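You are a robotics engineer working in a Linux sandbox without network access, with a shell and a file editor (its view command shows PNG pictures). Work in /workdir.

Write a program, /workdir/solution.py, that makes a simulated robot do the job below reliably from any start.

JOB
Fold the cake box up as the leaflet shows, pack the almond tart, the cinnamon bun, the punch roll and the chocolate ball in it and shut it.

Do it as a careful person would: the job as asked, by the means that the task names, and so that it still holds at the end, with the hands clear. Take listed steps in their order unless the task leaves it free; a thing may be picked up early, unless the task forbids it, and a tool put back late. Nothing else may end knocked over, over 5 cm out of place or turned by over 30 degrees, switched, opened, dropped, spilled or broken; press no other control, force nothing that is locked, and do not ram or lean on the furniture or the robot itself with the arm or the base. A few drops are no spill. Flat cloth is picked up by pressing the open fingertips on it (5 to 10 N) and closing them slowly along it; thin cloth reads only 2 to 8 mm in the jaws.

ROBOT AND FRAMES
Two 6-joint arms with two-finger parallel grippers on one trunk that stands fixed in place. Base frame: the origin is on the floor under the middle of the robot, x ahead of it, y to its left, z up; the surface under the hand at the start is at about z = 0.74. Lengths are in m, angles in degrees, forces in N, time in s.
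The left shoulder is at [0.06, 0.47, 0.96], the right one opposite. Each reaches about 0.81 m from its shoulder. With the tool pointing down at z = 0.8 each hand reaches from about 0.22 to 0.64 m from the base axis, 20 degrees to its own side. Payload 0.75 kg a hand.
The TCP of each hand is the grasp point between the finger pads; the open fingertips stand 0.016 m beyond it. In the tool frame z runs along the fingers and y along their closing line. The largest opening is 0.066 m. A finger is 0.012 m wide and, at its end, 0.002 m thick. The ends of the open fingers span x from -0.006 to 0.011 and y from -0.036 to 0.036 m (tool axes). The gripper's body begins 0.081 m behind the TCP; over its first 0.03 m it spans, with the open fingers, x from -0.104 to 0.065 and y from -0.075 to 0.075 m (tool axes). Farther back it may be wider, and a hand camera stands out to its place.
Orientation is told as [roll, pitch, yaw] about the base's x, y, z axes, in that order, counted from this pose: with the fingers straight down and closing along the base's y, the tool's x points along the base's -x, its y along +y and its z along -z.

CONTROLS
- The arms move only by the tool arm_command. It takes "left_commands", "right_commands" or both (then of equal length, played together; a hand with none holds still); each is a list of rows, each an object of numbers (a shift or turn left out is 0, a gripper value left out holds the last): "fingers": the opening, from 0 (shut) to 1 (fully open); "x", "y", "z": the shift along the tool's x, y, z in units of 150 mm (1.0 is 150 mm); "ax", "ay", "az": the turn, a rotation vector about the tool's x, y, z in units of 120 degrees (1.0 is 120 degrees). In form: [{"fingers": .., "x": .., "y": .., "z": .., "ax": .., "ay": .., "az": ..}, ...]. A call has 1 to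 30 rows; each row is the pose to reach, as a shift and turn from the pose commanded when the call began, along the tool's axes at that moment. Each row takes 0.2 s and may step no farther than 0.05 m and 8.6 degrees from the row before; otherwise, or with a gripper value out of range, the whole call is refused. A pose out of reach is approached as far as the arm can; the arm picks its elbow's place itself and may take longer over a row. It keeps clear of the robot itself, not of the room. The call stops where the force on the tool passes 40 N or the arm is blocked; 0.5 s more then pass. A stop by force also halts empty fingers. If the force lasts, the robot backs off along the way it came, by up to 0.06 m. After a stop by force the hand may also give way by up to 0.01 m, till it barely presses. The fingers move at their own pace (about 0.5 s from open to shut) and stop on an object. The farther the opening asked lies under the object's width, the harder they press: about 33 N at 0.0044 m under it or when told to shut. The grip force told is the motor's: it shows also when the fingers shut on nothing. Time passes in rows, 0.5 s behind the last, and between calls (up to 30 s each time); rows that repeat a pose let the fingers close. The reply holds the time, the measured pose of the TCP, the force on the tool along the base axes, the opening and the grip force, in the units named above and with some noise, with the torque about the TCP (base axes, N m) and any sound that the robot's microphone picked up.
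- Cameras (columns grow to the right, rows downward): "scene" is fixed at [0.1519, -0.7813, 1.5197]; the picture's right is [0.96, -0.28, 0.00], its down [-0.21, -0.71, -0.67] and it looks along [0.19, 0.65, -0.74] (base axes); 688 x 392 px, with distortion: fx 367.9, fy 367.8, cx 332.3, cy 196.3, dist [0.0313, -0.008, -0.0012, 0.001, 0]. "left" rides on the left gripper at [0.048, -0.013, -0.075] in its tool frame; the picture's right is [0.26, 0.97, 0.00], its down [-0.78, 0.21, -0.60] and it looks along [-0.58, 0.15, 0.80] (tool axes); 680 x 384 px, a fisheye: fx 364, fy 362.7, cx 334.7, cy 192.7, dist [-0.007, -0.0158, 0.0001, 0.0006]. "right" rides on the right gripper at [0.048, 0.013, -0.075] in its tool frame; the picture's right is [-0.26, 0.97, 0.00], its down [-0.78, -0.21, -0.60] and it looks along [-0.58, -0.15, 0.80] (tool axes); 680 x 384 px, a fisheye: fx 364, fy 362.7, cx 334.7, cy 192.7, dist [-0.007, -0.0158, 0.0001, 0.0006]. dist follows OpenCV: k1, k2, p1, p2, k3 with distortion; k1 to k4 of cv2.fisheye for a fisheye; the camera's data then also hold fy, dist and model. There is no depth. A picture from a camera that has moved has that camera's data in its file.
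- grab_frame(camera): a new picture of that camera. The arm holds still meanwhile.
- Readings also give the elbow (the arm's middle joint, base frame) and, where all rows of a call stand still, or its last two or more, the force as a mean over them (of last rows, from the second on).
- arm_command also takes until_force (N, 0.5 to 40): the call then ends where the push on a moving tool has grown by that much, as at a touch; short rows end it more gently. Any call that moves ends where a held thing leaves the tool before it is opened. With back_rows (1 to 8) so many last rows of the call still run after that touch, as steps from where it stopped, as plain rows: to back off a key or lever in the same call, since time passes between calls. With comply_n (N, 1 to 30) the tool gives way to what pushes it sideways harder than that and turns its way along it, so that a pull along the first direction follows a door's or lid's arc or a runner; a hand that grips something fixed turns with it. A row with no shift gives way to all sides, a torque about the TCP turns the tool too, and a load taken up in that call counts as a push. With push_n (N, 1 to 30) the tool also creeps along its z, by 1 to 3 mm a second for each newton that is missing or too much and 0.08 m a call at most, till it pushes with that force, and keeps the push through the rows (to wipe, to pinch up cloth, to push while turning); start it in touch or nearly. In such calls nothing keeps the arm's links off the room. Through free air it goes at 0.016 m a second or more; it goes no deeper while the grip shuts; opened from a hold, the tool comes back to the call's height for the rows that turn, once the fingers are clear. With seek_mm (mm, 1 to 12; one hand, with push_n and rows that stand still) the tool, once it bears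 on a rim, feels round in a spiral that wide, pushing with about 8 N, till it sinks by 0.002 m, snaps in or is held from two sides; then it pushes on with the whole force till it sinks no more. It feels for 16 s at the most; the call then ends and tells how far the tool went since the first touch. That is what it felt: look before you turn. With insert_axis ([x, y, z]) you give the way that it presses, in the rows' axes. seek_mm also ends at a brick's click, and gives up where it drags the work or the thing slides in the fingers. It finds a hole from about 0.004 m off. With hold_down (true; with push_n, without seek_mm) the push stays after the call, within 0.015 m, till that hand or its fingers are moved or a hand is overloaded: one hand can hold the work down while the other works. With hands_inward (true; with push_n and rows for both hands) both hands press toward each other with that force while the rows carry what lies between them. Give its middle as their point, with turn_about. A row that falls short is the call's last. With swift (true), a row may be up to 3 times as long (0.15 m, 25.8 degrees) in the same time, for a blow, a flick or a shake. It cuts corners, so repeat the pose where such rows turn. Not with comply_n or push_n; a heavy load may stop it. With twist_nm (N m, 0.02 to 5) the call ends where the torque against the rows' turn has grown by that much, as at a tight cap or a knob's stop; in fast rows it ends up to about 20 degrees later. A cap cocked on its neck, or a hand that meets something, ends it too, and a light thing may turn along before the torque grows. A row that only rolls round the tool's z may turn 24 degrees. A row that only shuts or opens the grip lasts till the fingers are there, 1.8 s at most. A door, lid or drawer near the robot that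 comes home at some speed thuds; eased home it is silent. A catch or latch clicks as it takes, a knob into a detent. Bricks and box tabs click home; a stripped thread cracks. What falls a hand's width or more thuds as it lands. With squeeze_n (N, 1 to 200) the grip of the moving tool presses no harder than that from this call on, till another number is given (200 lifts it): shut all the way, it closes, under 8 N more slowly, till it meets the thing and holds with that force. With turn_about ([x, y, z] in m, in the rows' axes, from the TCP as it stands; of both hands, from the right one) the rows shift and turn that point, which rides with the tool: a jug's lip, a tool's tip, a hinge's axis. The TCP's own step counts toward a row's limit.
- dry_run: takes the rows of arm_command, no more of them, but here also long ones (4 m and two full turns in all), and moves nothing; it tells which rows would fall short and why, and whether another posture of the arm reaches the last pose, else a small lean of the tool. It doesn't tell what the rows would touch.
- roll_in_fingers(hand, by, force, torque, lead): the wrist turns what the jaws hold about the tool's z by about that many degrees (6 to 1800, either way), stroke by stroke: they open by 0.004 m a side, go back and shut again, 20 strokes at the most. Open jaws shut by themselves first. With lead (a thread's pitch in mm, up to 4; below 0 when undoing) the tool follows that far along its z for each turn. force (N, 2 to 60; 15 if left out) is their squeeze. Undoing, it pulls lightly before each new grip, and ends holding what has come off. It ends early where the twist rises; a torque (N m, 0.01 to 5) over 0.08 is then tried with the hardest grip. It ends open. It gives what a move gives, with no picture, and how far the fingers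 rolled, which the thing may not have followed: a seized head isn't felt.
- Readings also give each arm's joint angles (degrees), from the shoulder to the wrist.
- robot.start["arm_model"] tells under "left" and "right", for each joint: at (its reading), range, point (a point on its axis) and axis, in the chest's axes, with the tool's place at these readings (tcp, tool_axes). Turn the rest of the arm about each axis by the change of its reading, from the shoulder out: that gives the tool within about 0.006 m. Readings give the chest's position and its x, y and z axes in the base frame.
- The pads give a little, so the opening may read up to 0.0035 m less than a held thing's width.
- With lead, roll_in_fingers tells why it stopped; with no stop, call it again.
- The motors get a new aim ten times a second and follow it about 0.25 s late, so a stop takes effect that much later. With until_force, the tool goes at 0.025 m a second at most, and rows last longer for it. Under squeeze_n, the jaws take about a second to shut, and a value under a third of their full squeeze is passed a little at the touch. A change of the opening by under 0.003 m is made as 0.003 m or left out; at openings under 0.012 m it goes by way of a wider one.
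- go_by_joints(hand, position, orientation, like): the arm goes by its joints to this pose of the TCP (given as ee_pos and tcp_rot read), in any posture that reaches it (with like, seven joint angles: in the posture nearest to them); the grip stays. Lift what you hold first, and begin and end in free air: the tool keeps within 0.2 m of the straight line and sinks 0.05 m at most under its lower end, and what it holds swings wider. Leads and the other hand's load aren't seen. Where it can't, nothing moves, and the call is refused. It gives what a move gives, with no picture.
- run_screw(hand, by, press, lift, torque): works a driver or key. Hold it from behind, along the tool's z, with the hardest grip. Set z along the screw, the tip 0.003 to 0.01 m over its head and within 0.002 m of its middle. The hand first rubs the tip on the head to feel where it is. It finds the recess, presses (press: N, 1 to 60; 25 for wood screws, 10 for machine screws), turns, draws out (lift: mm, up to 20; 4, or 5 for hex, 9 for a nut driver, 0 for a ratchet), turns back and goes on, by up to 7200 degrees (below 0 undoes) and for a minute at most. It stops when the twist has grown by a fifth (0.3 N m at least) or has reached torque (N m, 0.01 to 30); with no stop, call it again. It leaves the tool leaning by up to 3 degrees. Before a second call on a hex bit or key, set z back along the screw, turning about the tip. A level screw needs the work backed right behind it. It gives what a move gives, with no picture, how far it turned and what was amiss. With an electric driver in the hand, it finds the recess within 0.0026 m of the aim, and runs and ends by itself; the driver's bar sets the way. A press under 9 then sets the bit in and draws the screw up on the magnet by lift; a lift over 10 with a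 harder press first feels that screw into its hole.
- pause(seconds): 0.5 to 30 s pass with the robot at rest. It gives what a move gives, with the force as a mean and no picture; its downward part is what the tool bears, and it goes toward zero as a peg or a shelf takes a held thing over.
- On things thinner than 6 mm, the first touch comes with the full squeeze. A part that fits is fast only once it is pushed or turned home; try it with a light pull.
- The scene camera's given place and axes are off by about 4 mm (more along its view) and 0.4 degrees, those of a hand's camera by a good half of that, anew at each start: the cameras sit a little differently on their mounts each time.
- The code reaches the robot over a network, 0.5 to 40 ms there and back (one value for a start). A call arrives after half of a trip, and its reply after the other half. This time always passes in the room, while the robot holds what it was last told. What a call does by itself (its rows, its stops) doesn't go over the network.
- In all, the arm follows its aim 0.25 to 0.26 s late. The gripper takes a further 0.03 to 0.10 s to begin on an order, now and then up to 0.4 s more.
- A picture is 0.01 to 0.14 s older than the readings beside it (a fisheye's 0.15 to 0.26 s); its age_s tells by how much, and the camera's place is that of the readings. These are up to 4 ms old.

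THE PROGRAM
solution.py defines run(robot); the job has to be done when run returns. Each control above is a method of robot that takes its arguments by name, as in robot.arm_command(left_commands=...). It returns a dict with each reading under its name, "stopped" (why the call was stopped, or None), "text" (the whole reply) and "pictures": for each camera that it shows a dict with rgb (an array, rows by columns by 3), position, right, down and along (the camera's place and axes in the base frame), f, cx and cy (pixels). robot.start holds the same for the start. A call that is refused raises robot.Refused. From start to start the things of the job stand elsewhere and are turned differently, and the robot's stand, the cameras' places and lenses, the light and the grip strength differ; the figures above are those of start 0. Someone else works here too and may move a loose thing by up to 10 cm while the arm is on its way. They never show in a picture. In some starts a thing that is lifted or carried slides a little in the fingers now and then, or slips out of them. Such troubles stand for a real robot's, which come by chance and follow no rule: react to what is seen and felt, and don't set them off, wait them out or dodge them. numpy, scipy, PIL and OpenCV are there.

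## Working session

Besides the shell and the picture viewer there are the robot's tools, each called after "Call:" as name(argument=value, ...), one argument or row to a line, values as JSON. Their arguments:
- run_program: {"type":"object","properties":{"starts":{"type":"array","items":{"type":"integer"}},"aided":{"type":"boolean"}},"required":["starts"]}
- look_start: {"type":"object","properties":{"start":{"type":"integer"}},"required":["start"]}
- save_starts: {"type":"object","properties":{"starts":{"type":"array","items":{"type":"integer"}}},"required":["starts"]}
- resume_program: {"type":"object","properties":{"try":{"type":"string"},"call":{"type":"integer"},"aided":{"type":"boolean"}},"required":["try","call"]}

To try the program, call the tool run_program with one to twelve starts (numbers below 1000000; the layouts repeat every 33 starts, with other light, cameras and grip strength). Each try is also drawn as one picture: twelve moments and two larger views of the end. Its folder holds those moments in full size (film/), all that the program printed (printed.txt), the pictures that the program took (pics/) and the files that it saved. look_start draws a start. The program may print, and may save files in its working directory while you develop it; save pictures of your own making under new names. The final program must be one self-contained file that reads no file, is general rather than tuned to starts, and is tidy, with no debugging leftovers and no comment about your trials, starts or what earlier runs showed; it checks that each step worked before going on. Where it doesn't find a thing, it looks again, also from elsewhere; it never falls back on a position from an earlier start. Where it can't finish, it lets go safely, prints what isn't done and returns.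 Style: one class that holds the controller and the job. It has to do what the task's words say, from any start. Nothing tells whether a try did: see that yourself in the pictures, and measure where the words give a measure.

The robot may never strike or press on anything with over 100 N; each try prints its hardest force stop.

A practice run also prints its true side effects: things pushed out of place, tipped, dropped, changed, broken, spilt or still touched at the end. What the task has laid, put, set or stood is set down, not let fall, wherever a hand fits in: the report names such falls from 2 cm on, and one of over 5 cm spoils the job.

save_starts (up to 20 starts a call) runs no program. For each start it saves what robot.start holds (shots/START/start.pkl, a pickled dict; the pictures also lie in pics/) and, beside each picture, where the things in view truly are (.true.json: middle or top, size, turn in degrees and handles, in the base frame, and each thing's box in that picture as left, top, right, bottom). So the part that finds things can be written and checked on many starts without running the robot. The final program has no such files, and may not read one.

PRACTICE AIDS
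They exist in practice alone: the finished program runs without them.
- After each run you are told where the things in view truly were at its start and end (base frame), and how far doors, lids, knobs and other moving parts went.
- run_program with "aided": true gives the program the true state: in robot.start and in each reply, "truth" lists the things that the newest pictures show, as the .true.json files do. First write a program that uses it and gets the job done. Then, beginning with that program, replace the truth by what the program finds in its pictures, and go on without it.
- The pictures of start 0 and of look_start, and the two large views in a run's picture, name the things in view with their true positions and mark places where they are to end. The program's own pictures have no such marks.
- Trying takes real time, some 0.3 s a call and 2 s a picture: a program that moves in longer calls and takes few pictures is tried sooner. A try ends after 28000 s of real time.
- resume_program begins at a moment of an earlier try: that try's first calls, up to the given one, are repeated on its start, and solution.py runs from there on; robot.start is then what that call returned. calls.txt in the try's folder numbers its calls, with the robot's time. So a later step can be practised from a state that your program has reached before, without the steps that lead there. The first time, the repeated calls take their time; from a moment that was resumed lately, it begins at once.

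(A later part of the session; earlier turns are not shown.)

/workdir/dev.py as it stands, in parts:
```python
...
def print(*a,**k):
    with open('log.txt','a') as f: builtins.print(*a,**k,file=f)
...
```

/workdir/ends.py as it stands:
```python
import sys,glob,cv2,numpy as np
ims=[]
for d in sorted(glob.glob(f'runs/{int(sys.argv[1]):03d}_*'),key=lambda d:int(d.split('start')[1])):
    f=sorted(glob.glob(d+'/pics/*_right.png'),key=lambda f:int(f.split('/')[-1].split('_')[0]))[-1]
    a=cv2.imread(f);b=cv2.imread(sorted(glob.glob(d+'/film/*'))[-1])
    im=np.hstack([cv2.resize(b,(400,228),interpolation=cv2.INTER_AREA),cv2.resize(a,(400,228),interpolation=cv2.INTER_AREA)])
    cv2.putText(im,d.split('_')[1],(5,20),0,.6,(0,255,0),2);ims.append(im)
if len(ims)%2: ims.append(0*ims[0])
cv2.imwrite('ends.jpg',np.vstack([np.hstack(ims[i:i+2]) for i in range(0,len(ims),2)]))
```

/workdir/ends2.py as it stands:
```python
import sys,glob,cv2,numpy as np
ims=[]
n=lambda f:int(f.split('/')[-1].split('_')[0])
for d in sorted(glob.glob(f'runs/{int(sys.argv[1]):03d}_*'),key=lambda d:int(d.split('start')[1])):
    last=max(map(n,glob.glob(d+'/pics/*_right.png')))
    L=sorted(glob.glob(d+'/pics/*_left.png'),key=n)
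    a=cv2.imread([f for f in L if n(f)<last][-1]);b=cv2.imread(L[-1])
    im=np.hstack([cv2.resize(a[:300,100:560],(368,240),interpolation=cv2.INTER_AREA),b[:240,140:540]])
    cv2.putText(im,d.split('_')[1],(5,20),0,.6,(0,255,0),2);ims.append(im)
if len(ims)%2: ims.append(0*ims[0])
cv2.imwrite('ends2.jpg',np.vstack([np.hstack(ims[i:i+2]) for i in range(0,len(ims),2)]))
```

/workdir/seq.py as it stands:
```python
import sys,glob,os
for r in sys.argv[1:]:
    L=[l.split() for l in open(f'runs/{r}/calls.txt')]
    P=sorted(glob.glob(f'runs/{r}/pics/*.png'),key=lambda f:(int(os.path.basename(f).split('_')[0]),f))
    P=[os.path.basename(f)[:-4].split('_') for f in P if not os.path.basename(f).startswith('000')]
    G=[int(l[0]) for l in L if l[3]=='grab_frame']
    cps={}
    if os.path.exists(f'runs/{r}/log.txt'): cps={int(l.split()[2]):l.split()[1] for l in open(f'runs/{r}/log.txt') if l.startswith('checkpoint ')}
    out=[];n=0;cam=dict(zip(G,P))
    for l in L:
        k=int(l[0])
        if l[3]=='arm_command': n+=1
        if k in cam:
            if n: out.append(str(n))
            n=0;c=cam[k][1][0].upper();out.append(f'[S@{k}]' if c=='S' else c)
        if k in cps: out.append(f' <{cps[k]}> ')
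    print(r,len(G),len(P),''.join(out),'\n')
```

Call:
run_program(
  starts=[495002,495003,495023,495030,495010,495017,495031,495004,495007,495019,495027,495029],
)

```text
start 495002: the program ran to its end; ended at 1696 s after 1301 calls; force stops 0; side effects: none; picture: runs/113_start495002/film.png
truly, at the start (base frame, m): cake box middle [0.383, -0.293, 0.741], turned 131.0 degrees; almond tart middle [0.511, -0.059, 0.752], turned -165.0 degrees; cake box inside top [0.383, -0.293, 0.742], turned 131.0 degrees; cinnamon bun middle [0.345, 0.038, 0.753], turned -76.0 degrees; punch roll middle [0.334, -0.075, 0.752], turned 93.0 degrees; chocolate ball middle [0.645, -0.131, 0.756], turned -16.0 degrees; cake box leaflet middle [0.525, -0.481, 0.873], turned -136.0 degrees; cake box right front ear middle [0.397, -0.135, 0.741], turned to -0.0 degrees (shut 90.0, open 0.0); cake box left side middle [0.456, -0.375, 0.741], turned to -0.0 degrees (shut 90.0, open 0.0); cake box left front ear middle [0.541, -0.3, 0.741], turned to -0.0 degrees (shut 90.0, open 0.0); cake box left back ear middle [0.371, -0.449, 0.741], turned to 0.0 degrees (shut 90.0, open 0.0); cake box right side middle [0.311, -0.21, 0.741], turned to -0.0 degrees (shut 90.0, open 0.0); cake box front wall middle [0.469, -0.218, 0.741], turned to -0.0 degrees (shut 90.0, open 0.0); cake box back wall middle [0.298, -0.367, 0.741], turned to -0.0 degrees (shut 90.0, open 0.0); cake box inner wall middle [0.511, -0.181, 0.741], turned to -0.0 degrees (shut 90.0, open 0.0); cake box wall top middle [0.49, -0.2, 0.741], turned to -0.0 degrees (shut 90.0, open 0.0)
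truly, at the end (base frame, m): cake box middle [0.4, 0.021, 0.741], turned 154.0 degrees; cake box inside top [0.4, 0.02, 0.742], turned 154.0 degrees; cake box leaflet middle [0.525, -0.481, 0.873], turned -136.0 degrees; cake box wall top middle [0.438, 0.097, 0.793], turned to 86.7 degrees (shut 90.0, open 0.0); cake box front wall middle [0.439, 0.099, 0.767], turned to 89.5 degrees (shut 90.0, open 0.0); cake box lid flap middle [0.435, 0.092, 0.773], turned to 88.1 degrees (shut 90.0, open 0.0); cake box inner wall middle [0.437, 0.095, 0.768], turned to 92.5 degrees (shut 90.0, open 0.0); cake box right lid wing middle [0.329, 0.055, 0.773], turned to 92.6 degrees (shut 90.0, open 0.0); cake box right side middle [0.325, 0.058, 0.767], turned to 89.1 degrees (shut 90.0, open 0.0); cake box back wall middle [0.361, -0.058, 0.767], turned to 87.7 degrees (shut 90.0, open 0.0)
truly, parts that move: cake box right front ear turns from 90 (shut) to 0 (open) degrees: -0 at the start, -28.2 to 152.1 on the way, 89.6 at the end; cake box left side turns from 90 (shut) to 0 (open) degrees: -0 at the start, -0 to 156.5 on the way, 90.1 at the end; cake box left front ear turns from 90 (shut) to 0 (open) degrees: -0 at the start, -36.3 to 151.5 on the way, 89.6 at the end; cake box left back ear turns from 90 (shut) to 0 (open) degrees: 0 at the start, -36.8 to 172 on the way, 89.5 at the end; cake box right side turns from 90 (shut) to 0 (open) degrees: -0 at the start, -0 to 154.1 on the way, 89.1 at the end; cake box front wall turns from 90 (shut) to 0 (open) degrees: -0 at the start, -0.1 to 90.6 on the way, 89.5 at the end; cake box back wall turns from 90 (shut) to 0 (open) degrees: -0 at the start, -3.2 to 90.5 on the way, 87.7 at the end; cake box inner wall turns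 from 90 (shut) to 0 (open) degrees: -0 at the start, -0.1 to 135.9 on the way, 92.5 at the end

start 495003: the program ran to its end; ended at 1718 s after 1276 calls; force stops 0; side effects: none; picture: runs/113_start495003/film.png
truly, at the start (base frame, m): cake box middle [0.319, -0.183, 0.741], turned 137.0 degrees; almond tart middle [0.658, -0.099, 0.752], turned -138.0 degrees; cake box inside top [0.318, -0.183, 0.742], turned 137.0 degrees; cinnamon bun middle [0.52, -0.003, 0.753], turned 117.0 degrees; punch roll middle [0.492, 0.069, 0.752], turned -145.0 degrees; chocolate ball middle [0.556, -0.103, 0.756], turned -136.0 degrees; cake box left side middle [0.399, -0.257, 0.741], turned to -0.0 degrees (shut 90.0, open 0.0); cake box back wall middle [0.241, -0.265, 0.741], turned to -0.0 degrees (shut 90.0, open 0.0); cake box left back ear middle [0.322, -0.339, 0.741], turned to 0.0 degrees (shut 90.0, open 0.0); cake box front wall middle [0.396, -0.1, 0.741], turned to -0.0 degrees (shut 90.0, open 0.0); cake box left front ear middle [0.476, -0.174, 0.741], turned to -0.0 degrees (shut 90.0, open 0.0); cake box right front ear middle [0.317, -0.025, 0.741], turned to -0.0 degrees (shut 90.0, open 0.0); cake box wall top middle [0.415, -0.079, 0.741], turned to -0.0 degrees (shut 90.0, open 0.0); cake box right side middle [0.239, -0.108, 0.741], turned to -0.0 degrees (shut 90.0, open 0.0); cake box inner wall middle [0.434, -0.059, 0.741], turned to -0.0 degrees (shut 90.0, open 0.0); cake box right back ear middle [0.162, -0.19, 0.741], turned to 0.0 degrees (shut 90.0, open 0.0)
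truly, at the end (base frame, m): cake box middle [0.395, 0.027, 0.741], turned 154.0 degrees; cake box inside top [0.395, 0.026, 0.742], turned 154.0 degrees; cake box leaflet middle [0.493, -0.472, 0.873], turned -126.0 degrees; cake box wall top middle [0.432, 0.104, 0.793], turned to 85.6 degrees (shut 90.0, open 0.0); cake box front wall middle [0.433, 0.106, 0.767], turned to 89.5 degrees (shut 90.0, open 0.0); cake box lid flap middle [0.43, 0.098, 0.773], turned to 88.2 degrees (shut 90.0, open 0.0); cake box inner wall middle [0.431, 0.101, 0.768], turned to 93.6 degrees (shut 90.0, open 0.0); cake box right lid wing middle [0.323, 0.06, 0.774], turned to 91.9 degrees (shut 90.0, open 0.0); cake box right side middle [0.32, 0.064, 0.767], turned to 89.1 degrees (shut 90.0, open 0.0)
truly, parts that move: cake box left side turns from 90 (shut) to 0 (open) degrees: -0 at the start, -0 to 153.3 on the way, 89.7 at the end; cake box back wall turns from 90 (shut) to 0 (open) degrees: -0 at the start, -2.9 to 90.5 on the way, 87.7 at the end; cake box left back ear turns from 90 (shut) to 0 (open) degrees: 0 at the start, -27.6 to 172 on the way, 89.5 at the end; cake box front wall turns from 90 (shut) to 0 (open) degrees: -0 at the start, -0.1 to 90.6 on the way, 89.5 at the end; cake box left front ear turns from 90 (shut) to 0 (open) degrees: -0 at the start, -27.5 to 156.8 on the way, 89.6 at the end; cake box right front ear turns from 90 (shut) to 0 (open) degrees: -0 at the start, -30.8 to 162.4 on the way, 89.6 at the end; cake box wall top turns from 90 (shut) to 0 (open) degrees: -0 at the start, -2.5 to 89 on the way, 85.6 at the end; cake box right side turns from 90 (shut) to 0 (open) degrees: -0 at the start, -0 to 154.7 on the way, 89.1 at the end

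start 495023: the program ran to its end; ended at 1577 s after 1154 calls; force stops 0; side effects: none; picture: runs/113_start495023/film.png
truly, at the start (base frame, m): cake box middle [0.309, -0.1, 0.741], turned 127.0 degrees; almond tart middle [0.516, 0.062, 0.752], turned 40.0 degrees; cake box inside top [0.308, -0.101, 0.742], turned 127.0 degrees; cinnamon bun middle [0.685, 0.147, 0.753], turned -47.0 degrees; punch roll middle [0.557, 0.194, 0.752], turned -79.0 degrees; chocolate ball middle [0.599, 0.107, 0.756], turned 108.0 degrees; cake box front wall middle [0.4, -0.033, 0.741], turned to -0.0 degrees (shut 90.0, open 0.0); cake box right front ear middle [0.336, 0.055, 0.741], turned to -0.0 degrees (shut 90.0, open 0.0); cake box wall top middle [0.423, -0.016, 0.741], turned to -0.0 degrees (shut 90.0, open 0.0); cake box left side middle [0.375, -0.188, 0.741], turned to -0.0 degrees (shut 90.0, open 0.0); cake box right side middle [0.244, -0.013, 0.741], turned to -0.0 degrees (shut 90.0, open 0.0); cake box left front ear middle [0.466, -0.12, 0.741], turned to -0.0 degrees (shut 90.0, open 0.0); cake box inner wall middle [0.445, 0.001, 0.741], turned to -0.0 degrees (shut 90.0, open 0.0); cake box back wall middle [0.219, -0.168, 0.741], turned to -0.0 degrees (shut 90.0, open 0.0); cake box left back ear middle [0.284, -0.255, 0.741], turned to 0.0 degrees (shut 90.0, open 0.0); cake box right back ear middle [0.154, -0.08, 0.741], turned to 0.0 degrees (shut 90.0, open 0.0)
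truly, at the end (base frame, m): cake box middle [0.397, 0.017, 0.741], turned 153.0 degrees; cake box inside top [0.396, 0.015, 0.742], turned 153.0 degrees; cake box leaflet middle [0.556, -0.344, 0.873], turned -145.0 degrees; cake box wall top middle [0.436, 0.092, 0.793], turned to 86.1 degrees (shut 90.0, open 0.0); cake box front wall middle [0.437, 0.094, 0.767], turned to 89.5 degrees (shut 90.0, open 0.0); cake box lid flap middle [0.433, 0.086, 0.772], turned to 87.7 degrees (shut 90.0, open 0.0); cake box back wall middle [0.356, -0.062, 0.767], turned to 87.7 degrees (shut 90.0, open 0.0); cake box inner wall middle [0.435, 0.09, 0.768], turned to 93.1 degrees (shut 90.0, open 0.0); cake box right lid wing middle [0.326, 0.051, 0.773], turned to 92.3 degrees (shut 90.0, open 0.0); cake box right side middle [0.322, 0.055, 0.767], turned to 89.2 degrees (shut 90.0, open 0.0)
truly, parts that move: cake box front wall turns from 90 (shut) to 0 (open) degrees: -0 at the start, -0.1 to 90.5 on the way, 89.5 at the end; cake box right front ear turns from 90 (shut) to 0 (open) degrees: -0 at the start, -30.3 to 161.4 on the way, 89.6 at the end; cake box wall top turns from 90 (shut) to 0 (open) degrees: -0 at the start, -0.1 to 89.1 on the way, 86.1 at the end; cake box left side turns from 90 (shut) to 0 (open) degrees: -0 at the start, -0 to 152.7 on the way, 90.4 at the end; cake box right side turns from 90 (shut) to 0 (open) degrees: -0 at the start, -0 to 154.8 on the way, 89.2 at the end; cake box left front ear turns from 90 (shut) to 0 (open) degrees: -0 at the start, -26 to 156.2 on the way, 89.6 at the end; cake box inner wall turns from 90 (shut) to 0 (open) degrees: -0 at the start, -0.1 to 128.8 on the way, 93.1 at the end; cake box back wall turns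 from 90 (shut) to 0 (open) degrees: -0 at the start, -3.2 to 90.5 on the way, 87.7 at the end

start 495030: the program ran to its end; ended at 1600 s after 1163 calls; force stops 0; side effects: none; picture: runs/113_start495030/film.png
truly, at the start (base frame, m): cake box middle [0.333, -0.13, 0.741], turned 138.0 degrees; almond tart middle [0.466, -0.026, 0.754], turned -95.0 degrees; cake box inside top [0.332, -0.131, 0.742], turned 138.0 degrees; cinnamon bun middle [0.573, -0.009, 0.753], turned -43.0 degrees; punch roll middle [0.678, 0.13, 0.752], turned 117.0 degrees; chocolate ball middle [0.542, 0.1, 0.756], turned -70.0 degrees; cake box right front ear middle [0.328, 0.028, 0.741], turned to -0.0 degrees (shut 90.0, open 0.0); cake box back wall middle [0.257, -0.214, 0.741], turned to -0.0 degrees (shut 90.0, open 0.0); cake box right side middle [0.252, -0.056, 0.741], turned to -0.0 degrees (shut 90.0, open 0.0); cake box left side middle [0.414, -0.203, 0.741], turned to 0.0 degrees (shut 90.0, open 0.0); cake box left back ear middle [0.339, -0.286, 0.741], turned to 0.0 degrees (shut 90.0, open 0.0); cake box right back ear middle [0.177, -0.14, 0.741], turned to 0.0 degrees (shut 90.0, open 0.0); cake box front wall middle [0.409, -0.046, 0.741], turned to -0.0 degrees (shut 90.0, open 0.0); cake box wall top middle [0.428, -0.025, 0.741], turned to 0.0 degrees (shut 90.0, open 0.0); cake box inner wall middle [0.447, -0.004, 0.741], turned to 0.0 degrees (shut 90.0, open 0.0); cake box left front ear middle [0.49, -0.118, 0.741], turned to 0.0 degrees (shut 90.0, open 0.0)
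truly, at the end (base frame, m): cake box inside top [0.396, 0.015, 0.742], turned 153.0 degrees; cake box leaflet middle [0.557, -0.321, 0.873], turned -135.0 degrees; cake box wall top middle [0.435, 0.092, 0.793], turned to 85.3 degrees (shut 90.0, open 0.0); cake box front wall middle [0.436, 0.094, 0.767], turned to 89.5 degrees (shut 90.0, open 0.0); cake box lid flap middle [0.432, 0.087, 0.772], turned to 87.8 degrees (shut 90.0, open 0.0); cake box inner wall middle [0.434, 0.09, 0.768], turned to 93.9 degrees (shut 90.0, open 0.0); cake box back wall middle [0.357, -0.062, 0.767], turned to 87.7 degrees (shut 90.0, open 0.0); cake box right lid wing middle [0.325, 0.051, 0.773], turned to 92.9 degrees (shut 90.0, open 0.0); cake box right side middle [0.322, 0.054, 0.767], turned to 89.2 degrees (shut 90.0, open 0.0)
truly, parts that move: cake box right front ear turns from 90 (shut) to 0 (open) degrees: -0 at the start, -29 to 150.3 on the way, 89.6 at the end; cake box back wall turns from 90 (shut) to 0 (open) degrees: -0 at the start, -3.3 to 90.5 on the way, 87.7 at the end; cake box right side turns from 90 (shut) to 0 (open) degrees: -0 at the start, -0 to 154.2 on the way, 89.2 at the end; cake box left side turns from 90 (shut) to 0 (open) degrees: 0 at the start, 0 to 152.8 on the way, 89.8 at the end; cake box left back ear turns from 90 (shut) to 0 (open) degrees: 0 at the start, -27 to 172 on the way, 89.5 at the end; cake box right back ear turns from 90 (shut) to 0 (open) degrees: 0 at the start, -29.3 to 172 on the way, 89.6 at the end; cake box front wall turns from 90 (shut) to 0 (open) degrees: -0 at the start, -0.1 to 90.6 on the way, 89.5 at the end; cake box wall top turns from 90 (shut) to 0 (open) degrees: 0 at the start, -2.6 to 88.8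 on the way, 85.3 at the end

start 495010: the program ran to its end; ended at 1472 s after 1187 calls; force stops 0; side effects: none; picture: runs/113_start495010/film.png
truly, at the start (base frame, m): cake box middle [0.36, -0.033, 0.741], turned 150.0 degrees; almond tart middle [0.376, 0.209, 0.752], turned -99.0 degrees; cake box inside top [0.359, -0.034, 0.742], turned 150.0 degrees; cinnamon bun middle [0.368, 0.37, 0.753], turned -107.0 degrees; punch roll middle [0.213, 0.184, 0.752], turned -106.0 degrees; chocolate ball middle [0.54, 0.176, 0.756], turned 60.0 degrees; cake box right side middle [0.265, 0.023, 0.741], turned to -0.0 degrees (shut 90.0, open 0.0); cake box right back ear middle [0.208, -0.074, 0.741], turned to 0.0 degrees (shut 90.0, open 0.0); cake box right front ear middle [0.323, 0.121, 0.741], turned to -0.0 degrees (shut 90.0, open 0.0); cake box back wall middle [0.302, -0.13, 0.741], turned to -0.0 degrees (shut 90.0, open 0.0); cake box front wall middle [0.417, 0.065, 0.741], turned to -0.0 degrees (shut 90.0, open 0.0); cake box wall top middle [0.431, 0.089, 0.741], turned to -0.0 degrees (shut 90.0, open 0.0); cake box inner wall middle [0.446, 0.113, 0.741], turned to -0.0 degrees (shut 90.0, open 0.0); cake box left side middle [0.454, -0.088, 0.741], turned to -0.0 degrees (shut 90.0, open 0.0); cake box left back ear middle [0.397, -0.185, 0.741], turned to 0.0 degrees (shut 90.0, open 0.0); cake box right lid wing middle [0.158, -0.177, 0.741], turned to 0.0 degrees (shut 90.0, open 0.0)
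truly, at the end (base frame, m): cake box middle [0.362, 0.013, 0.741], turned -180.0 degrees; cake box inside top [0.362, 0.012, 0.742], turned -180.0 degrees; cake box wall top middle [0.362, 0.098, 0.793], turned to 84.7 degrees (shut 90.0, open 0.0); cake box right front ear middle [0.307, 0.098, 0.767], turned to 89.6 degrees (shut 90.0, open 0.0); cake box front wall middle [0.362, 0.1, 0.767], turned to 89.5 degrees (shut 90.0, open 0.0); cake box lid flap middle [0.362, 0.092, 0.773], turned to 88.1 degrees (shut 90.0, open 0.0); cake box inner wall middle [0.362, 0.095, 0.768], turned to 94.5 degrees (shut 90.0, open 0.0); cake box right back ear middle [0.306, -0.072, 0.767], turned to 89.5 degrees (shut 90.0, open 0.0); cake box back wall middle [0.362, -0.075, 0.767], turned to 87.7 degrees (shut 90.0, open 0.0)
truly, parts that move: cake box right side turns from 90 (shut) to 0 (open) degrees: -0 at the start, -0 to 145.9 on the way, 89.2 at the end; cake box right back ear turns from 90 (shut) to 0 (open) degrees: 0 at the start, -8.1 to 172 on the way, 89.5 at the end; cake box right front ear turns from 90 (shut) to 0 (open) degrees: -0 at the start, -8 to 158.7 on the way, 89.6 at the end; cake box back wall turns from 90 (shut) to 0 (open) degrees: -0 at the start, -2.3 to 90.5 on the way, 87.7 at the end; cake box front wall turns from 90 (shut) to 0 (open) degrees: -0 at the start, -0.1 to 90.9 on the way, 89.5 at the end; cake box wall top turns from 90 (shut) to 0 (open) degrees: -0 at the start, -0.6 to 89.7 on the way, 84.7 at the end; cake box inner wall turns from 90 (shut) to 0 (open) degrees: -0 at the start, -0 to 127.3 on the way, 94.5 at the end; cake box left side turns from 90 (shut) to 0 (open) degrees: -0 at the start, -0 to 154.7 on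 the way, 89.6 at the end

start 495017: the program ran to its end; ended at 1551 s after 1139 calls; force stops 0; side effects: none; picture: runs/113_start495017/film.png
truly, at the start (base frame, m): cake box middle [0.354, -0.069, 0.741], turned 173.0 degrees; almond tart middle [0.548, 0.231, 0.752], turned -107.0 degrees; cake box inside top [0.354, -0.071, 0.742], turned 173.0 degrees; cinnamon bun middle [0.376, 0.225, 0.753], turned -144.0 degrees; punch roll middle [0.269, 0.269, 0.752], turned -73.0 degrees; chocolate ball middle [0.336, 0.418, 0.756], turned 31.0 degrees; cake box right side middle [0.245, -0.056, 0.741], turned to -0.0 degrees (shut 90.0, open 0.0); cake box right front ear middle [0.259, 0.057, 0.741], turned to -0.0 degrees (shut 90.0, open 0.0); cake box front wall middle [0.368, 0.043, 0.741], turned to -0.0 degrees (shut 90.0, open 0.0); cake box wall top middle [0.371, 0.071, 0.741], turned to -0.0 degrees (shut 90.0, open 0.0); cake box inner wall middle [0.374, 0.099, 0.741], turned to -0.0 degrees (shut 90.0, open 0.0); cake box right back ear middle [0.232, -0.168, 0.741], turned to 0.0 degrees (shut 90.0, open 0.0); cake box back wall middle [0.34, -0.182, 0.741], turned to -0.0 degrees (shut 90.0, open 0.0); cake box left side middle [0.463, -0.083, 0.741], turned to -0.0 degrees (shut 90.0, open 0.0); cake box left front ear middle [0.476, 0.03, 0.741], turned to -0.0 degrees (shut 90.0, open 0.0); cake box left back ear middle [0.449, -0.194, 0.741], turned to 0.0 degrees (shut 90.0, open 0.0)
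truly, at the end (base frame, m): cake box inside top [0.353, 0.017, 0.742], turned -180.0 degrees; cake box wall top middle [0.352, 0.104, 0.793], turned to 85.0 degrees (shut 90.0, open 0.0); cake box front wall middle [0.352, 0.106, 0.767], turned to 89.5 degrees (shut 90.0, open 0.0); cake box lid flap middle [0.353, 0.097, 0.773], turned to 88.0 degrees (shut 90.0, open 0.0); cake box inner wall middle [0.353, 0.101, 0.768], turned to 94.2 degrees (shut 90.0, open 0.0); cake box back wall middle [0.353, -0.07, 0.767], turned to 87.7 degrees (shut 90.0, open 0.0)
truly, parts that move: cake box right side turns from 90 (shut) to 0 (open) degrees: -0 at the start, -0 to 154.9 on the way, 90.4 at the end; cake box right front ear turns from 90 (shut) to 0 (open) degrees: -0 at the start, -31.3 to 157.1 on the way, 89.6 at the end; cake box front wall turns from 90 (shut) to 0 (open) degrees: -0 at the start, -0.2 to 90.9 on the way, 89.5 at the end; cake box wall top turns from 90 (shut) to 0 (open) degrees: -0 at the start, -2.4 to 89.5 on the way, 85 at the end; cake box inner wall turns from 90 (shut) to 0 (open) degrees: -0 at the start, -0.1 to 128.2 on the way, 94.2 at the end; cake box right back ear turns from 90 (shut) to 0 (open) degrees: 0 at the start, -31.7 to 172 on the way, 89.5 at the end; cake box back wall turns from 90 (shut) to 0 (open) degrees: -0 at the start, -2.3 to 90.5 on the way, 87.7 at the end; cake box left side turns from 90 (shut) to 0 (open) degrees: -0 at the start, -0 to 154.2 on the way, 90.6 at the end

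start 495031: the program ran to its end; ended at 1443 s after 1067 calls; force stops 0; side effects: none; picture: runs/113_start495031/film.png
truly, at the start (base frame, m): cake box middle [0.424, -0.147, 0.741], turned -171.0 degrees; almond tart middle [0.264, 0.127, 0.752], turned -43.0 degrees; cake box inside top [0.424, -0.148, 0.742], turned -171.0 degrees; cinnamon bun middle [0.423, 0.373, 0.753], turned 133.0 degrees; punch roll middle [0.431, 0.156, 0.752], turned 131.0 degrees; chocolate ball middle [0.539, 0.236, 0.756], turned -109.0 degrees; cake box right front ear middle [0.299, -0.051, 0.741], turned to -0.0 degrees (shut 90.0, open 0.0); cake box front wall middle [0.407, -0.035, 0.741], turned to -0.0 degrees (shut 90.0, open 0.0); cake box wall top middle [0.403, -0.007, 0.741], turned to -0.0 degrees (shut 90.0, open 0.0); cake box inner wall middle [0.399, 0.02, 0.741], turned to -0.0 degrees (shut 90.0, open 0.0); cake box right side middle [0.315, -0.163, 0.741], turned to -0.0 degrees (shut 90.0, open 0.0); cake box left front ear middle [0.515, -0.018, 0.741], turned to -0.0 degrees (shut 90.0, open 0.0); cake box left side middle [0.532, -0.131, 0.741], turned to -0.0 degrees (shut 90.0, open 0.0); cake box right back ear middle [0.332, -0.275, 0.741], turned to 0.0 degrees (shut 90.0, open 0.0); cake box back wall middle [0.441, -0.259, 0.741], turned to -0.0 degrees (shut 90.0, open 0.0); cake box left back ear middle [0.548, -0.242, 0.741], turned to 0.0 degrees (shut 90.0, open 0.0)
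truly, at the end (base frame, m): cake box middle [0.359, 0.016, 0.741], turned -179.0 degrees; cake box inside top [0.359, 0.015, 0.742], turned -179.0 degrees; cake box wall top middle [0.359, 0.101, 0.793], turned to 83.7 degrees (shut 90.0, open 0.0); cake box front wall middle [0.359, 0.103, 0.767], turned to 89.5 degrees (shut 90.0, open 0.0); cake box lid flap middle [0.359, 0.095, 0.773], turned to 88.1 degrees (shut 90.0, open 0.0); cake box inner wall middle [0.359, 0.098, 0.768], turned to 95.4 degrees (shut 90.0, open 0.0); cake box right back ear middle [0.304, -0.069, 0.767], turned to 89.5 degrees (shut 90.0, open 0.0); cake box back wall middle [0.36, -0.072, 0.767], turned to 87.7 degrees (shut 90.0, open 0.0)
truly, parts that move: cake box right front ear turns from 90 (shut) to 0 (open) degrees: -0 at the start, -12.8 to 159.4 on the way, 89.6 at the end; cake box front wall turns from 90 (shut) to 0 (open) degrees: -0 at the start, -0.8 to 92.3 on the way, 89.5 at the end; cake box wall top turns from 90 (shut) to 0 (open) degrees: -0 at the start, -1.5 to 88.5 on the way, 83.7 at the end; cake box inner wall turns from 90 (shut) to 0 (open) degrees: -0 at the start, -0.1 to 130.2 on the way, 95.4 at the end; cake box right side turns from 90 (shut) to 0 (open) degrees: -0 at the start, -0 to 147.9 on the way, 89.3 at the end; cake box left front ear turns from 90 (shut) to 0 (open) degrees: -0 at the start, -7.1 to 158.9 on the way, 89.6 at the end; cake box left side turns from 90 (shut) to 0 (open) degrees: -0 at the start, -0 to 144.7 on the way, 89.4 at the end; cake box right back ear turns from 90 (shut) to 0 (open) degrees: 0 at the start, -13.2 to 172 on the way, 89.5 at the end

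start 495004: the program ran to its end; ended at 1495 s after 1101 calls; force stops 0; side effects: none; picture: runs/113_start495004/film.png
truly, at the start (base frame, m): cake box middle [0.503, -0.203, 0.741], turned -179.0 degrees; almond tart middle [0.6, 0.169, 0.752], turned 161.0 degrees; cake box inside top [0.503, -0.204, 0.742], turned -179.0 degrees; cinnamon bun middle [0.351, 0.044, 0.753], turned -114.0 degrees; punch roll middle [0.51, 0.119, 0.752], turned 67.0 degrees; chocolate ball middle [0.411, 0.221, 0.756], turned -13.0 degrees; cake box right front ear middle [0.39, -0.092, 0.741], turned to -0.0 degrees (shut 90.0, open 0.0); cake box right side middle [0.393, -0.206, 0.741], turned to -0.0 degrees (shut 90.0, open 0.0); cake box right back ear middle [0.396, -0.319, 0.741], turned to 0.0 degrees (shut 90.0, open 0.0); cake box front wall middle [0.5, -0.09, 0.741], turned to -0.0 degrees (shut 90.0, open 0.0); cake box wall top middle [0.499, -0.062, 0.741], turned to -0.0 degrees (shut 90.0, open 0.0); cake box inner wall middle [0.498, -0.034, 0.741], turned to -0.0 degrees (shut 90.0, open 0.0); cake box back wall middle [0.506, -0.316, 0.741], turned to -0.0 degrees (shut 90.0, open 0.0); cake box left front ear middle [0.609, -0.086, 0.741], turned to -0.0 degrees (shut 90.0, open 0.0); cake box right lid wing middle [0.408, -0.432, 0.741], turned to 0.0 degrees (shut 90.0, open 0.0); cake box left side middle [0.612, -0.2, 0.741], turned to -0.0 degrees (shut 90.0, open 0.0)
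truly, at the end (base frame, m): cake box inside top [0.363, 0.016, 0.742], turned 180.0 degrees; cake box wall top middle [0.363, 0.102, 0.793], turned to 83.5 degrees (shut 90.0, open 0.0); cake box front wall middle [0.363, 0.104, 0.767], turned to 89.5 degrees (shut 90.0, open 0.0); cake box inner wall middle [0.363, 0.099, 0.768], turned to 95.7 degrees (shut 90.0, open 0.0); cake box lid flap middle [0.363, 0.096, 0.771], turned to 87.6 degrees (shut 90.0, open 0.0); cake box back wall middle [0.362, -0.071, 0.767], turned to 87.7 degrees (shut 90.0, open 0.0)
truly, parts that move: cake box right front ear turns from 90 (shut) to 0 (open) degrees: -0 at the start, -37.2 to 160.4 on the way, 89.6 at the end; cake box right side turns from 90 (shut) to 0 (open) degrees: -0 at the start, -0 to 156.8 on the way, 90.7 at the end; cake box right back ear turns from 90 (shut) to 0 (open) degrees: 0 at the start, -37.6 to 172 on the way, 89.5 at the end; cake box front wall turns from 90 (shut) to 0 (open) degrees: -0 at the start, -0.1 to 90.5 on the way, 89.5 at the end; cake box wall top turns from 90 (shut) to 0 (open) degrees: -0 at the start, -2.8 to 89.4 on the way, 83.5 at the end; cake box inner wall turns from 90 (shut) to 0 (open) degrees: -0 at the start, -0.1 to 127.7 on the way, 95.7 at the end; cake box back wall turns from 90 (shut) to 0 (open) degrees: -0 at the start, -2.9 to 90.5 on the way, 87.7 at the end; cake box left front ear turns from 90 (shut) to 0 (open) degrees: -0 at the start, -26.2 to 153.2 on the way, 89.6 at the end

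start 495007: the program ran to its end; ended at 1510 s after 1092 calls; force stops 0; side effects: none; picture: runs/113_start495007/film.png
truly, at the start (base frame, m): cake box middle [0.391, -0.015, 0.741], turned 149.0 degrees; almond tart middle [0.518, 0.265, 0.752], turned 26.0 degrees; cake box inside top [0.39, -0.016, 0.742], turned 149.0 degrees; cinnamon bun middle [0.369, 0.231, 0.753], turned -117.0 degrees; punch roll middle [0.272, 0.158, 0.752], turned 15.0 degrees; chocolate ball middle [0.536, 0.159, 0.756], turned 51.0 degrees; cake box right back ear middle [0.239, -0.056, 0.741], turned to 0.0 degrees (shut 90.0, open 0.0); cake box right side middle [0.296, 0.041, 0.741], turned to -0.0 degrees (shut 90.0, open 0.0); cake box back wall middle [0.333, -0.113, 0.741], turned to -0.0 degrees (shut 90.0, open 0.0); cake box right front ear middle [0.355, 0.139, 0.741], turned to -0.0 degrees (shut 90.0, open 0.0); cake box right lid wing middle [0.189, -0.159, 0.741], turned to 0.0 degrees (shut 90.0, open 0.0); cake box inner wall middle [0.477, 0.131, 0.741], turned to -0.0 degrees (shut 90.0, open 0.0); cake box lid middle [0.277, -0.207, 0.741], turned to 0.0 degrees (shut 90.0, open 0.0); cake box front wall middle [0.448, 0.082, 0.741], turned to -0.0 degrees (shut 90.0, open 0.0); cake box left back ear middle [0.427, -0.168, 0.741], turned to 0.0 degrees (shut 90.0, open 0.0); cake box left side middle [0.485, -0.071, 0.741], turned to -0.0 degrees (shut 90.0, open 0.0)
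truly, at the end (base frame, m): cake box inside top [0.362, 0.012, 0.742], turned -179.0 degrees; cake box wall top middle [0.361, 0.099, 0.793], turned to 83.8 degrees (shut 90.0, open 0.0); cake box front wall middle [0.361, 0.101, 0.767], turned to 89.5 degrees (shut 90.0, open 0.0); cake box lid flap middle [0.362, 0.092, 0.772], turned to 87.9 degrees (shut 90.0, open 0.0); cake box inner wall middle [0.361, 0.096, 0.768], turned to 95.4 degrees (shut 90.0, open 0.0); cake box back wall middle [0.363, -0.075, 0.767], turned to 87.7 degrees (shut 90.0, open 0.0)
truly, parts that move: cake box right back ear turns from 90 (shut) to 0 (open) degrees: 0 at the start, -38.2 to 172 on the way, 89.5 at the end; cake box right side turns from 90 (shut) to 0 (open) degrees: -0 at the start, -0 to 156.7 on the way, 90.4 at the end; cake box back wall turns from 90 (shut) to 0 (open) degrees: -0 at the start, -2.8 to 90.5 on the way, 87.7 at the end; cake box right front ear turns from 90 (shut) to 0 (open) degrees: -0 at the start, -37.8 to 157.8 on the way, 89.6 at the end; cake box right lid wing turns from 90 (shut) to 0 (open) degrees: 0 at the start, 0 to 172 on the way, 92.9 at the end; cake box inner wall turns from 90 (shut) to 0 (open) degrees: -0 at the start, -0.1 to 126 on the way, 95.4 at the end; cake box lid turns from 90 (shut) to 0 (open) degrees: 0 at the start, -2 to 91.9 on the way, 91.9 at the end; cake box front wall turns from 90 (shut) to 0 (open) degrees: -0 at the start, -0.1 to 90.8 on the way, 89.5 at the end

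start 495019: the program ran to its end; ended at 1508 s after 1147 calls; force stops 0; side effects: none; picture: runs/113_start495019/film.png
truly, at the start (base frame, m): cake box middle [0.378, -0.213, 0.741], turned 161.0 degrees; almond tart middle [0.426, 0.063, 0.752], turned -112.0 degrees; cake box inside top [0.377, -0.214, 0.742], turned 161.0 degrees; cinnamon bun middle [0.553, 0.28, 0.753], turned 152.0 degrees; punch roll middle [0.42, 0.176, 0.752], turned 12.0 degrees; chocolate ball middle [0.564, -0.063, 0.756], turned 116.0 degrees; cake box right side middle [0.274, -0.177, 0.741], turned to -0.0 degrees (shut 90.0, open 0.0); cake box right front ear middle [0.312, -0.069, 0.741], turned to -0.0 degrees (shut 90.0, open 0.0); cake box front wall middle [0.415, -0.106, 0.741], turned to -0.0 degrees (shut 90.0, open 0.0); cake box wall top middle [0.424, -0.079, 0.741], turned to -0.0 degrees (shut 90.0, open 0.0); cake box inner wall middle [0.433, -0.052, 0.741], turned to -0.0 degrees (shut 90.0, open 0.0); cake box right back ear middle [0.238, -0.283, 0.741], turned to 0.0 degrees (shut 90.0, open 0.0); cake box back wall middle [0.341, -0.319, 0.741], turned to -0.0 degrees (shut 90.0, open 0.0); cake box left side middle [0.481, -0.248, 0.741], turned to -0.0 degrees (shut 90.0, open 0.0); cake box left front ear middle [0.518, -0.141, 0.741], turned to -0.0 degrees (shut 90.0, open 0.0); cake box left back ear middle [0.444, -0.355, 0.741], turned to 0.0 degrees (shut 90.0, open 0.0)
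truly, at the end (base frame, m): cake box inside top [0.355, 0.016, 0.742], turned -179.0 degrees; cake box wall top middle [0.353, 0.103, 0.793], turned to 84.3 degrees (shut 90.0, open 0.0); cake box right front ear middle [0.299, 0.101, 0.767], turned to 89.6 degrees (shut 90.0, open 0.0); cake box front wall middle [0.353, 0.105, 0.767], turned to 89.5 degrees (shut 90.0, open 0.0); cake box lid flap middle [0.353, 0.096, 0.775], turned to 88.7 degrees (shut 90.0, open 0.0); cake box inner wall middle [0.353, 0.1, 0.768], turned to 94.9 degrees (shut 90.0, open 0.0); cake box right back ear middle [0.3, -0.068, 0.767], turned to 89.5 degrees (shut 90.0, open 0.0); cake box back wall middle [0.356, -0.071, 0.767], turned to 87.6 degrees (shut 90.0, open 0.0)
truly, parts that move: cake box right side turns from 90 (shut) to 0 (open) degrees: -0 at the start, -0 to 155.2 on the way, 89.3 at the end; cake box right front ear turns from 90 (shut) to 0 (open) degrees: -0 at the start, -31.9 to 150.3 on the way, 89.6 at the end; cake box front wall turns from 90 (shut) to 0 (open) degrees: -0 at the start, -4.6 to 90.5 on the way, 89.5 at the end; cake box wall top turns from 90 (shut) to 0 (open) degrees: -0 at the start, -7.6 to 89.1 on the way, 84.3 at the end; cake box inner wall turns from 90 (shut) to 0 (open) degrees: -0 at the start, -0 to 130.3 on the way, 94.9 at the end; cake box right back ear turns from 90 (shut) to 0 (open) degrees: 0 at the start, -32.3 to 172 on the way, 89.5 at the end; cake box back wall turns from 90 (shut) to 0 (open) degrees: -0 at the start, -2.3 to 90.5 on the way, 87.6 at the end; cake box left side turns from 90 (shut) to 0 (open) degrees: -0 at the start, -0 to 154.4 on the way, 90.4 at the end

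start 495027: the program ran to its end; ended at 1599 s after 1211 calls; force stops 2, the hardest at 54 N; side effects: none; picture: runs/113_start495027/film.png
truly, at the start (base frame, m): cake box middle [0.31, -0.11, 0.741], turned -177.0 degrees; almond tart middle [0.481, 0.09, 0.752], turned 113.0 degrees; cake box inside top [0.31, -0.111, 0.742], turned -177.0 degrees; cinnamon bun middle [0.551, 0.18, 0.753], turned -135.0 degrees; punch roll middle [0.388, 0.245, 0.752], turned -137.0 degrees; chocolate ball middle [0.575, -0.032, 0.756], turned 0.0 degrees; cake box left side middle [0.419, -0.105, 0.741], turned to -0.0 degrees (shut 90.0, open 0.0); cake box front wall middle [0.305, 0.003, 0.741], turned to -0.0 degrees (shut 90.0, open 0.0); cake box back wall middle [0.315, -0.223, 0.741], turned to -0.0 degrees (shut 90.0, open 0.0); cake box left front ear middle [0.414, 0.009, 0.741], turned to -0.0 degrees (shut 90.0, open 0.0); cake box right side middle [0.2, -0.115, 0.741], turned to -0.0 degrees (shut 90.0, open 0.0); cake box wall top middle [0.304, 0.032, 0.741], turned to -0.0 degrees (shut 90.0, open 0.0); cake box left back ear middle [0.424, -0.217, 0.741], turned to 0.0 degrees (shut 90.0, open 0.0); cake box inner wall middle [0.302, 0.06, 0.741], turned to -0.0 degrees (shut 90.0, open 0.0); cake box right front ear middle [0.196, -0.001, 0.741], turned to -0.0 degrees (shut 90.0, open 0.0); cake box right back ear middle [0.206, -0.227, 0.741], turned to 0.0 degrees (shut 90.0, open 0.0)
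truly, at the end (base frame, m): cake box inside top [0.356, 0.018, 0.742], turned -179.0 degrees; cake box wall top middle [0.354, 0.104, 0.793], turned to 85.8 degrees (shut 90.0, open 0.0); cake box front wall middle [0.354, 0.106, 0.767], turned to 89.5 degrees (shut 90.0, open 0.0); cake box lid flap middle [0.354, 0.098, 0.771], turned to 87.7 degrees (shut 90.0, open 0.0); cake box inner wall middle [0.354, 0.101, 0.768], turned to 93.4 degrees (shut 90.0, open 0.0); cake box back wall middle [0.357, -0.069, 0.767], turned to 87.7 degrees (shut 90.0, open 0.0)
truly, parts that move: cake box left side turns from 90 (shut) to 0 (open) degrees: -0 at the start, -0 to 153.9 on the way, 89.2 at the end; cake box front wall turns from 90 (shut) to 0 (open) degrees: -0 at the start, -0.1 to 91.7 on the way, 89.5 at the end; cake box back wall turns from 90 (shut) to 0 (open) degrees: -0 at the start, -2.4 to 90.5 on the way, 87.7 at the end; cake box left front ear turns from 90 (shut) to 0 (open) degrees: -0 at the start, -27.5 to 149.5 on the way, 89.6 at the end; cake box right side turns from 90 (shut) to 0 (open) degrees: -0 at the start, -0 to 149.9 on the way, 90.7 at the end; cake box wall top turns from 90 (shut) to 0 (open) degrees: -0 at the start, -2.7 to 90.6 on the way, 85.8 at the end; cake box left back ear turns from 90 (shut) to 0 (open) degrees: 0 at the start, -27.7 to 172 on the way, 89.5 at the end; cake box inner wall turns from 90 (shut) to 0 (open) degrees: -0 at the start, -0 to 130.4 on the way, 93.4 at the end

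start 495029: the program ran to its end; ended at 1528 s after 1130 calls; force stops 0; side effects: none; picture: runs/113_start495029/film.png
truly, at the start (base frame, m): cake box middle [0.393, -0.247, 0.741], turned -138.0 degrees; almond tart middle [0.36, 0.287, 0.752], turned 19.0 degrees; cake box inside top [0.394, -0.248, 0.742], turned -138.0 degrees; cinnamon bun middle [0.499, 0.107, 0.753], turned -168.0 degrees; punch roll middle [0.389, 0.065, 0.752], turned 123.0 degrees; chocolate ball middle [0.328, 0.191, 0.756], turned -5.0 degrees; cake box left front ear middle [0.398, -0.089, 0.741], turned to -0.0 degrees (shut 90.0, open 0.0); cake box wall top middle [0.298, -0.141, 0.741], turned to -0.0 degrees (shut 90.0, open 0.0); cake box inner wall middle [0.28, -0.12, 0.741], turned to -0.0 degrees (shut 90.0, open 0.0); cake box front wall middle [0.317, -0.162, 0.741], turned to -0.0 degrees (shut 90.0, open 0.0); cake box left side middle [0.475, -0.173, 0.741], turned to -0.0 degrees (shut 90.0, open 0.0); cake box right front ear middle [0.236, -0.235, 0.741], turned to -0.0 degrees (shut 90.0, open 0.0); cake box right side middle [0.312, -0.32, 0.741], turned to -0.0 degrees (shut 90.0, open 0.0); cake box left back ear middle [0.549, -0.257, 0.741], turned to 0.0 degrees (shut 90.0, open 0.0); cake box back wall middle [0.469, -0.331, 0.741], turned to -0.0 degrees (shut 90.0, open 0.0); cake box right back ear middle [0.387, -0.403, 0.741], turned to 0.0 degrees (shut 90.0, open 0.0)
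truly, at the end (base frame, m): cake box inside top [0.359, 0.019, 0.742], turned -179.0 degrees; cake box wall top middle [0.357, 0.105, 0.793], turned to 87.0 degrees (shut 90.0, open 0.0); cake box front wall middle [0.357, 0.107, 0.767], turned to 89.5 degrees (shut 90.0, open 0.0); cake box lid flap middle [0.357, 0.099, 0.774], turned to 88.3 degrees (shut 90.0, open 0.0); cake box back wall middle [0.361, -0.068, 0.767], turned to 87.6 degrees (shut 90.0, open 0.0)
truly, parts that move: cake box left front ear turns from 90 (shut) to 0 (open) degrees: -0 at the start, -32.2 to 156.1 on the way, 89.6 at the end; cake box wall top turns from 90 (shut) to 0 (open) degrees: -0 at the start, -1.1 to 90.4 on the way, 87 at the end; cake box inner wall turns from 90 (shut) to 0 (open) degrees: -0 at the start, -0 to 126.3 on the way, 92.2 at the end; cake box front wall turns from 90 (shut) to 0 (open) degrees: -0 at the start, -0.1 to 90.5 on the way, 89.5 at the end; cake box left side turns from 90 (shut) to 0 (open) degrees: -0 at the start, -0 to 155.5 on the way, 89.3 at the end; cake box right front ear turns from 90 (shut) to 0 (open) degrees: -0 at the start, -32.1 to 150 on the way, 89.6 at the end; cake box right side turns from 90 (shut) to 0 (open) degrees: -0 at the start, -0 to 155.5 on the way, 90.5 at the end; cake box left back ear turns from 90 (shut) to 0 (open) degrees: 0 at the start, -32.6 to 172 on the way, 89.5 at the end
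```

```bash
cd /workdir && cat runs/113_*/printed.txt | wc -c; python3 ends2.py 113; python3 ends.py 113; python3 seq.py 113_start495027; cmp solution.py sol_109.py && echo final_file_ok; python3 seq.py $(cd runs; ls -d 109_* 110_* 111_* 113_*) | grep . | python3 -c "
import sys,re
n=0
for l in sys.stdin:
    r,_,_,s=l.split()
    t=[int(x) for x in re.findall(r'[LR]1[LR](\d+)',s)]
    short=[x for x in t if x<9]
    if short or s.count('[S')>1: print(r,'transfers',t,'scene',s.count('[S'));n+=1
print(n)"
```

```text
0
113_start495027 114 114 [S@1]RRRRRR1LLLLLLLLLRRLL1L11LLR1R10L1L10L1R5R5RRR21R18R17R13R7RRR17RR18R18R16R16R6RR8R7RR8R7RRR17R18R18R7R2L8L46R7R18RRR19RR20R18R16R5RRR12RR11RR21R20R17R18R7RRR17RR18R17R17R18R7R15R7R1LL1L11LLL1L10LLL1L13LLL1L10LR13L14L7L 

final_file_ok
109_start202 transfers [10, 10, 10, 10, 10, 3, 10, 10, 9] scene 1
109_start204 transfers [10, 10, 9, 2, 13, 8, 12, 10] scene 1
109_start207 transfers [9, 10, 10, 2, 10, 9, 10] scene 1
109_start231 transfers [9, 2, 9, 9, 10, 10] scene 1
109_start261 transfers [10, 11, 10, 10, 10, 5, 10, 10, 9, 10] scene 1
109_start266 transfers [10, 10, 10, 10, 1, 9, 5, 10, 9, 10, 10, 9, 10] scene 1
109_start267 transfers [12, 10, 10, 10, 1, 10, 5, 11, 9, 10, 9] scene 1
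110_start241 transfers [8, 10, 13, 9, 10, 10, 10, 10] scene 1
110_start242 transfers [10, 10, 10, 10, 3, 10, 9] scene 1
110_start246 transfers [8, 12, 10, 9, 10, 10, 10, 10, 10] scene 1
110_start294 transfers [10, 9, 10, 10, 10, 5, 2, 10, 10, 10, 9, 10] scene 1
111_start252 transfers [9, 2, 11, 9, 9, 9, 9, 9] scene 1
111_start255 transfers [3, 10, 10, 10, 9, 10, 10] scene 1
111_start258 transfers [11, 10, 9, 5, 9, 9, 10, 10] scene 1
111_start260 transfers [9, 10, 10, 10, 3, 8, 10, 10] scene 1
111_start262 transfers [3, 10, 2, 11, 2, 10, 9, 9, 8, 10] scene 1
111_start287 transfers [9, 10, 12, 9, 12, 2, 10, 10] scene 1
111_start299 transfers [10, 11, 2, 11, 10, 1, 10, 5, 11, 10, 10, 10, 10] scene 1
113_start495002 transfers [10, 10, 10, 10, 1, 2, 10, 5, 11, 9, 10, 10, 10] scene 1
113_start495003 transfers [10, 11, 10, 8, 8, 10, 9, 8, 9, 9, 10, 9, 5, 11, 10, 11, 10] scene 2
113_start495017 transfers [10, 2, 9, 9, 10] scene 1
113_start495023 transfers [9, 10, 11, 10, 10, 2, 10, 10] scene 1
113_start495027 transfers [11, 10, 10, 5, 11, 10, 13, 10] scene 1
113_start495030 transfers [10, 10, 10, 13, 10, 5, 10, 10, 10, 10] scene 1
113_start495031 transfers [7, 2, 10, 10, 9, 10, 10] scene 1
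25
```

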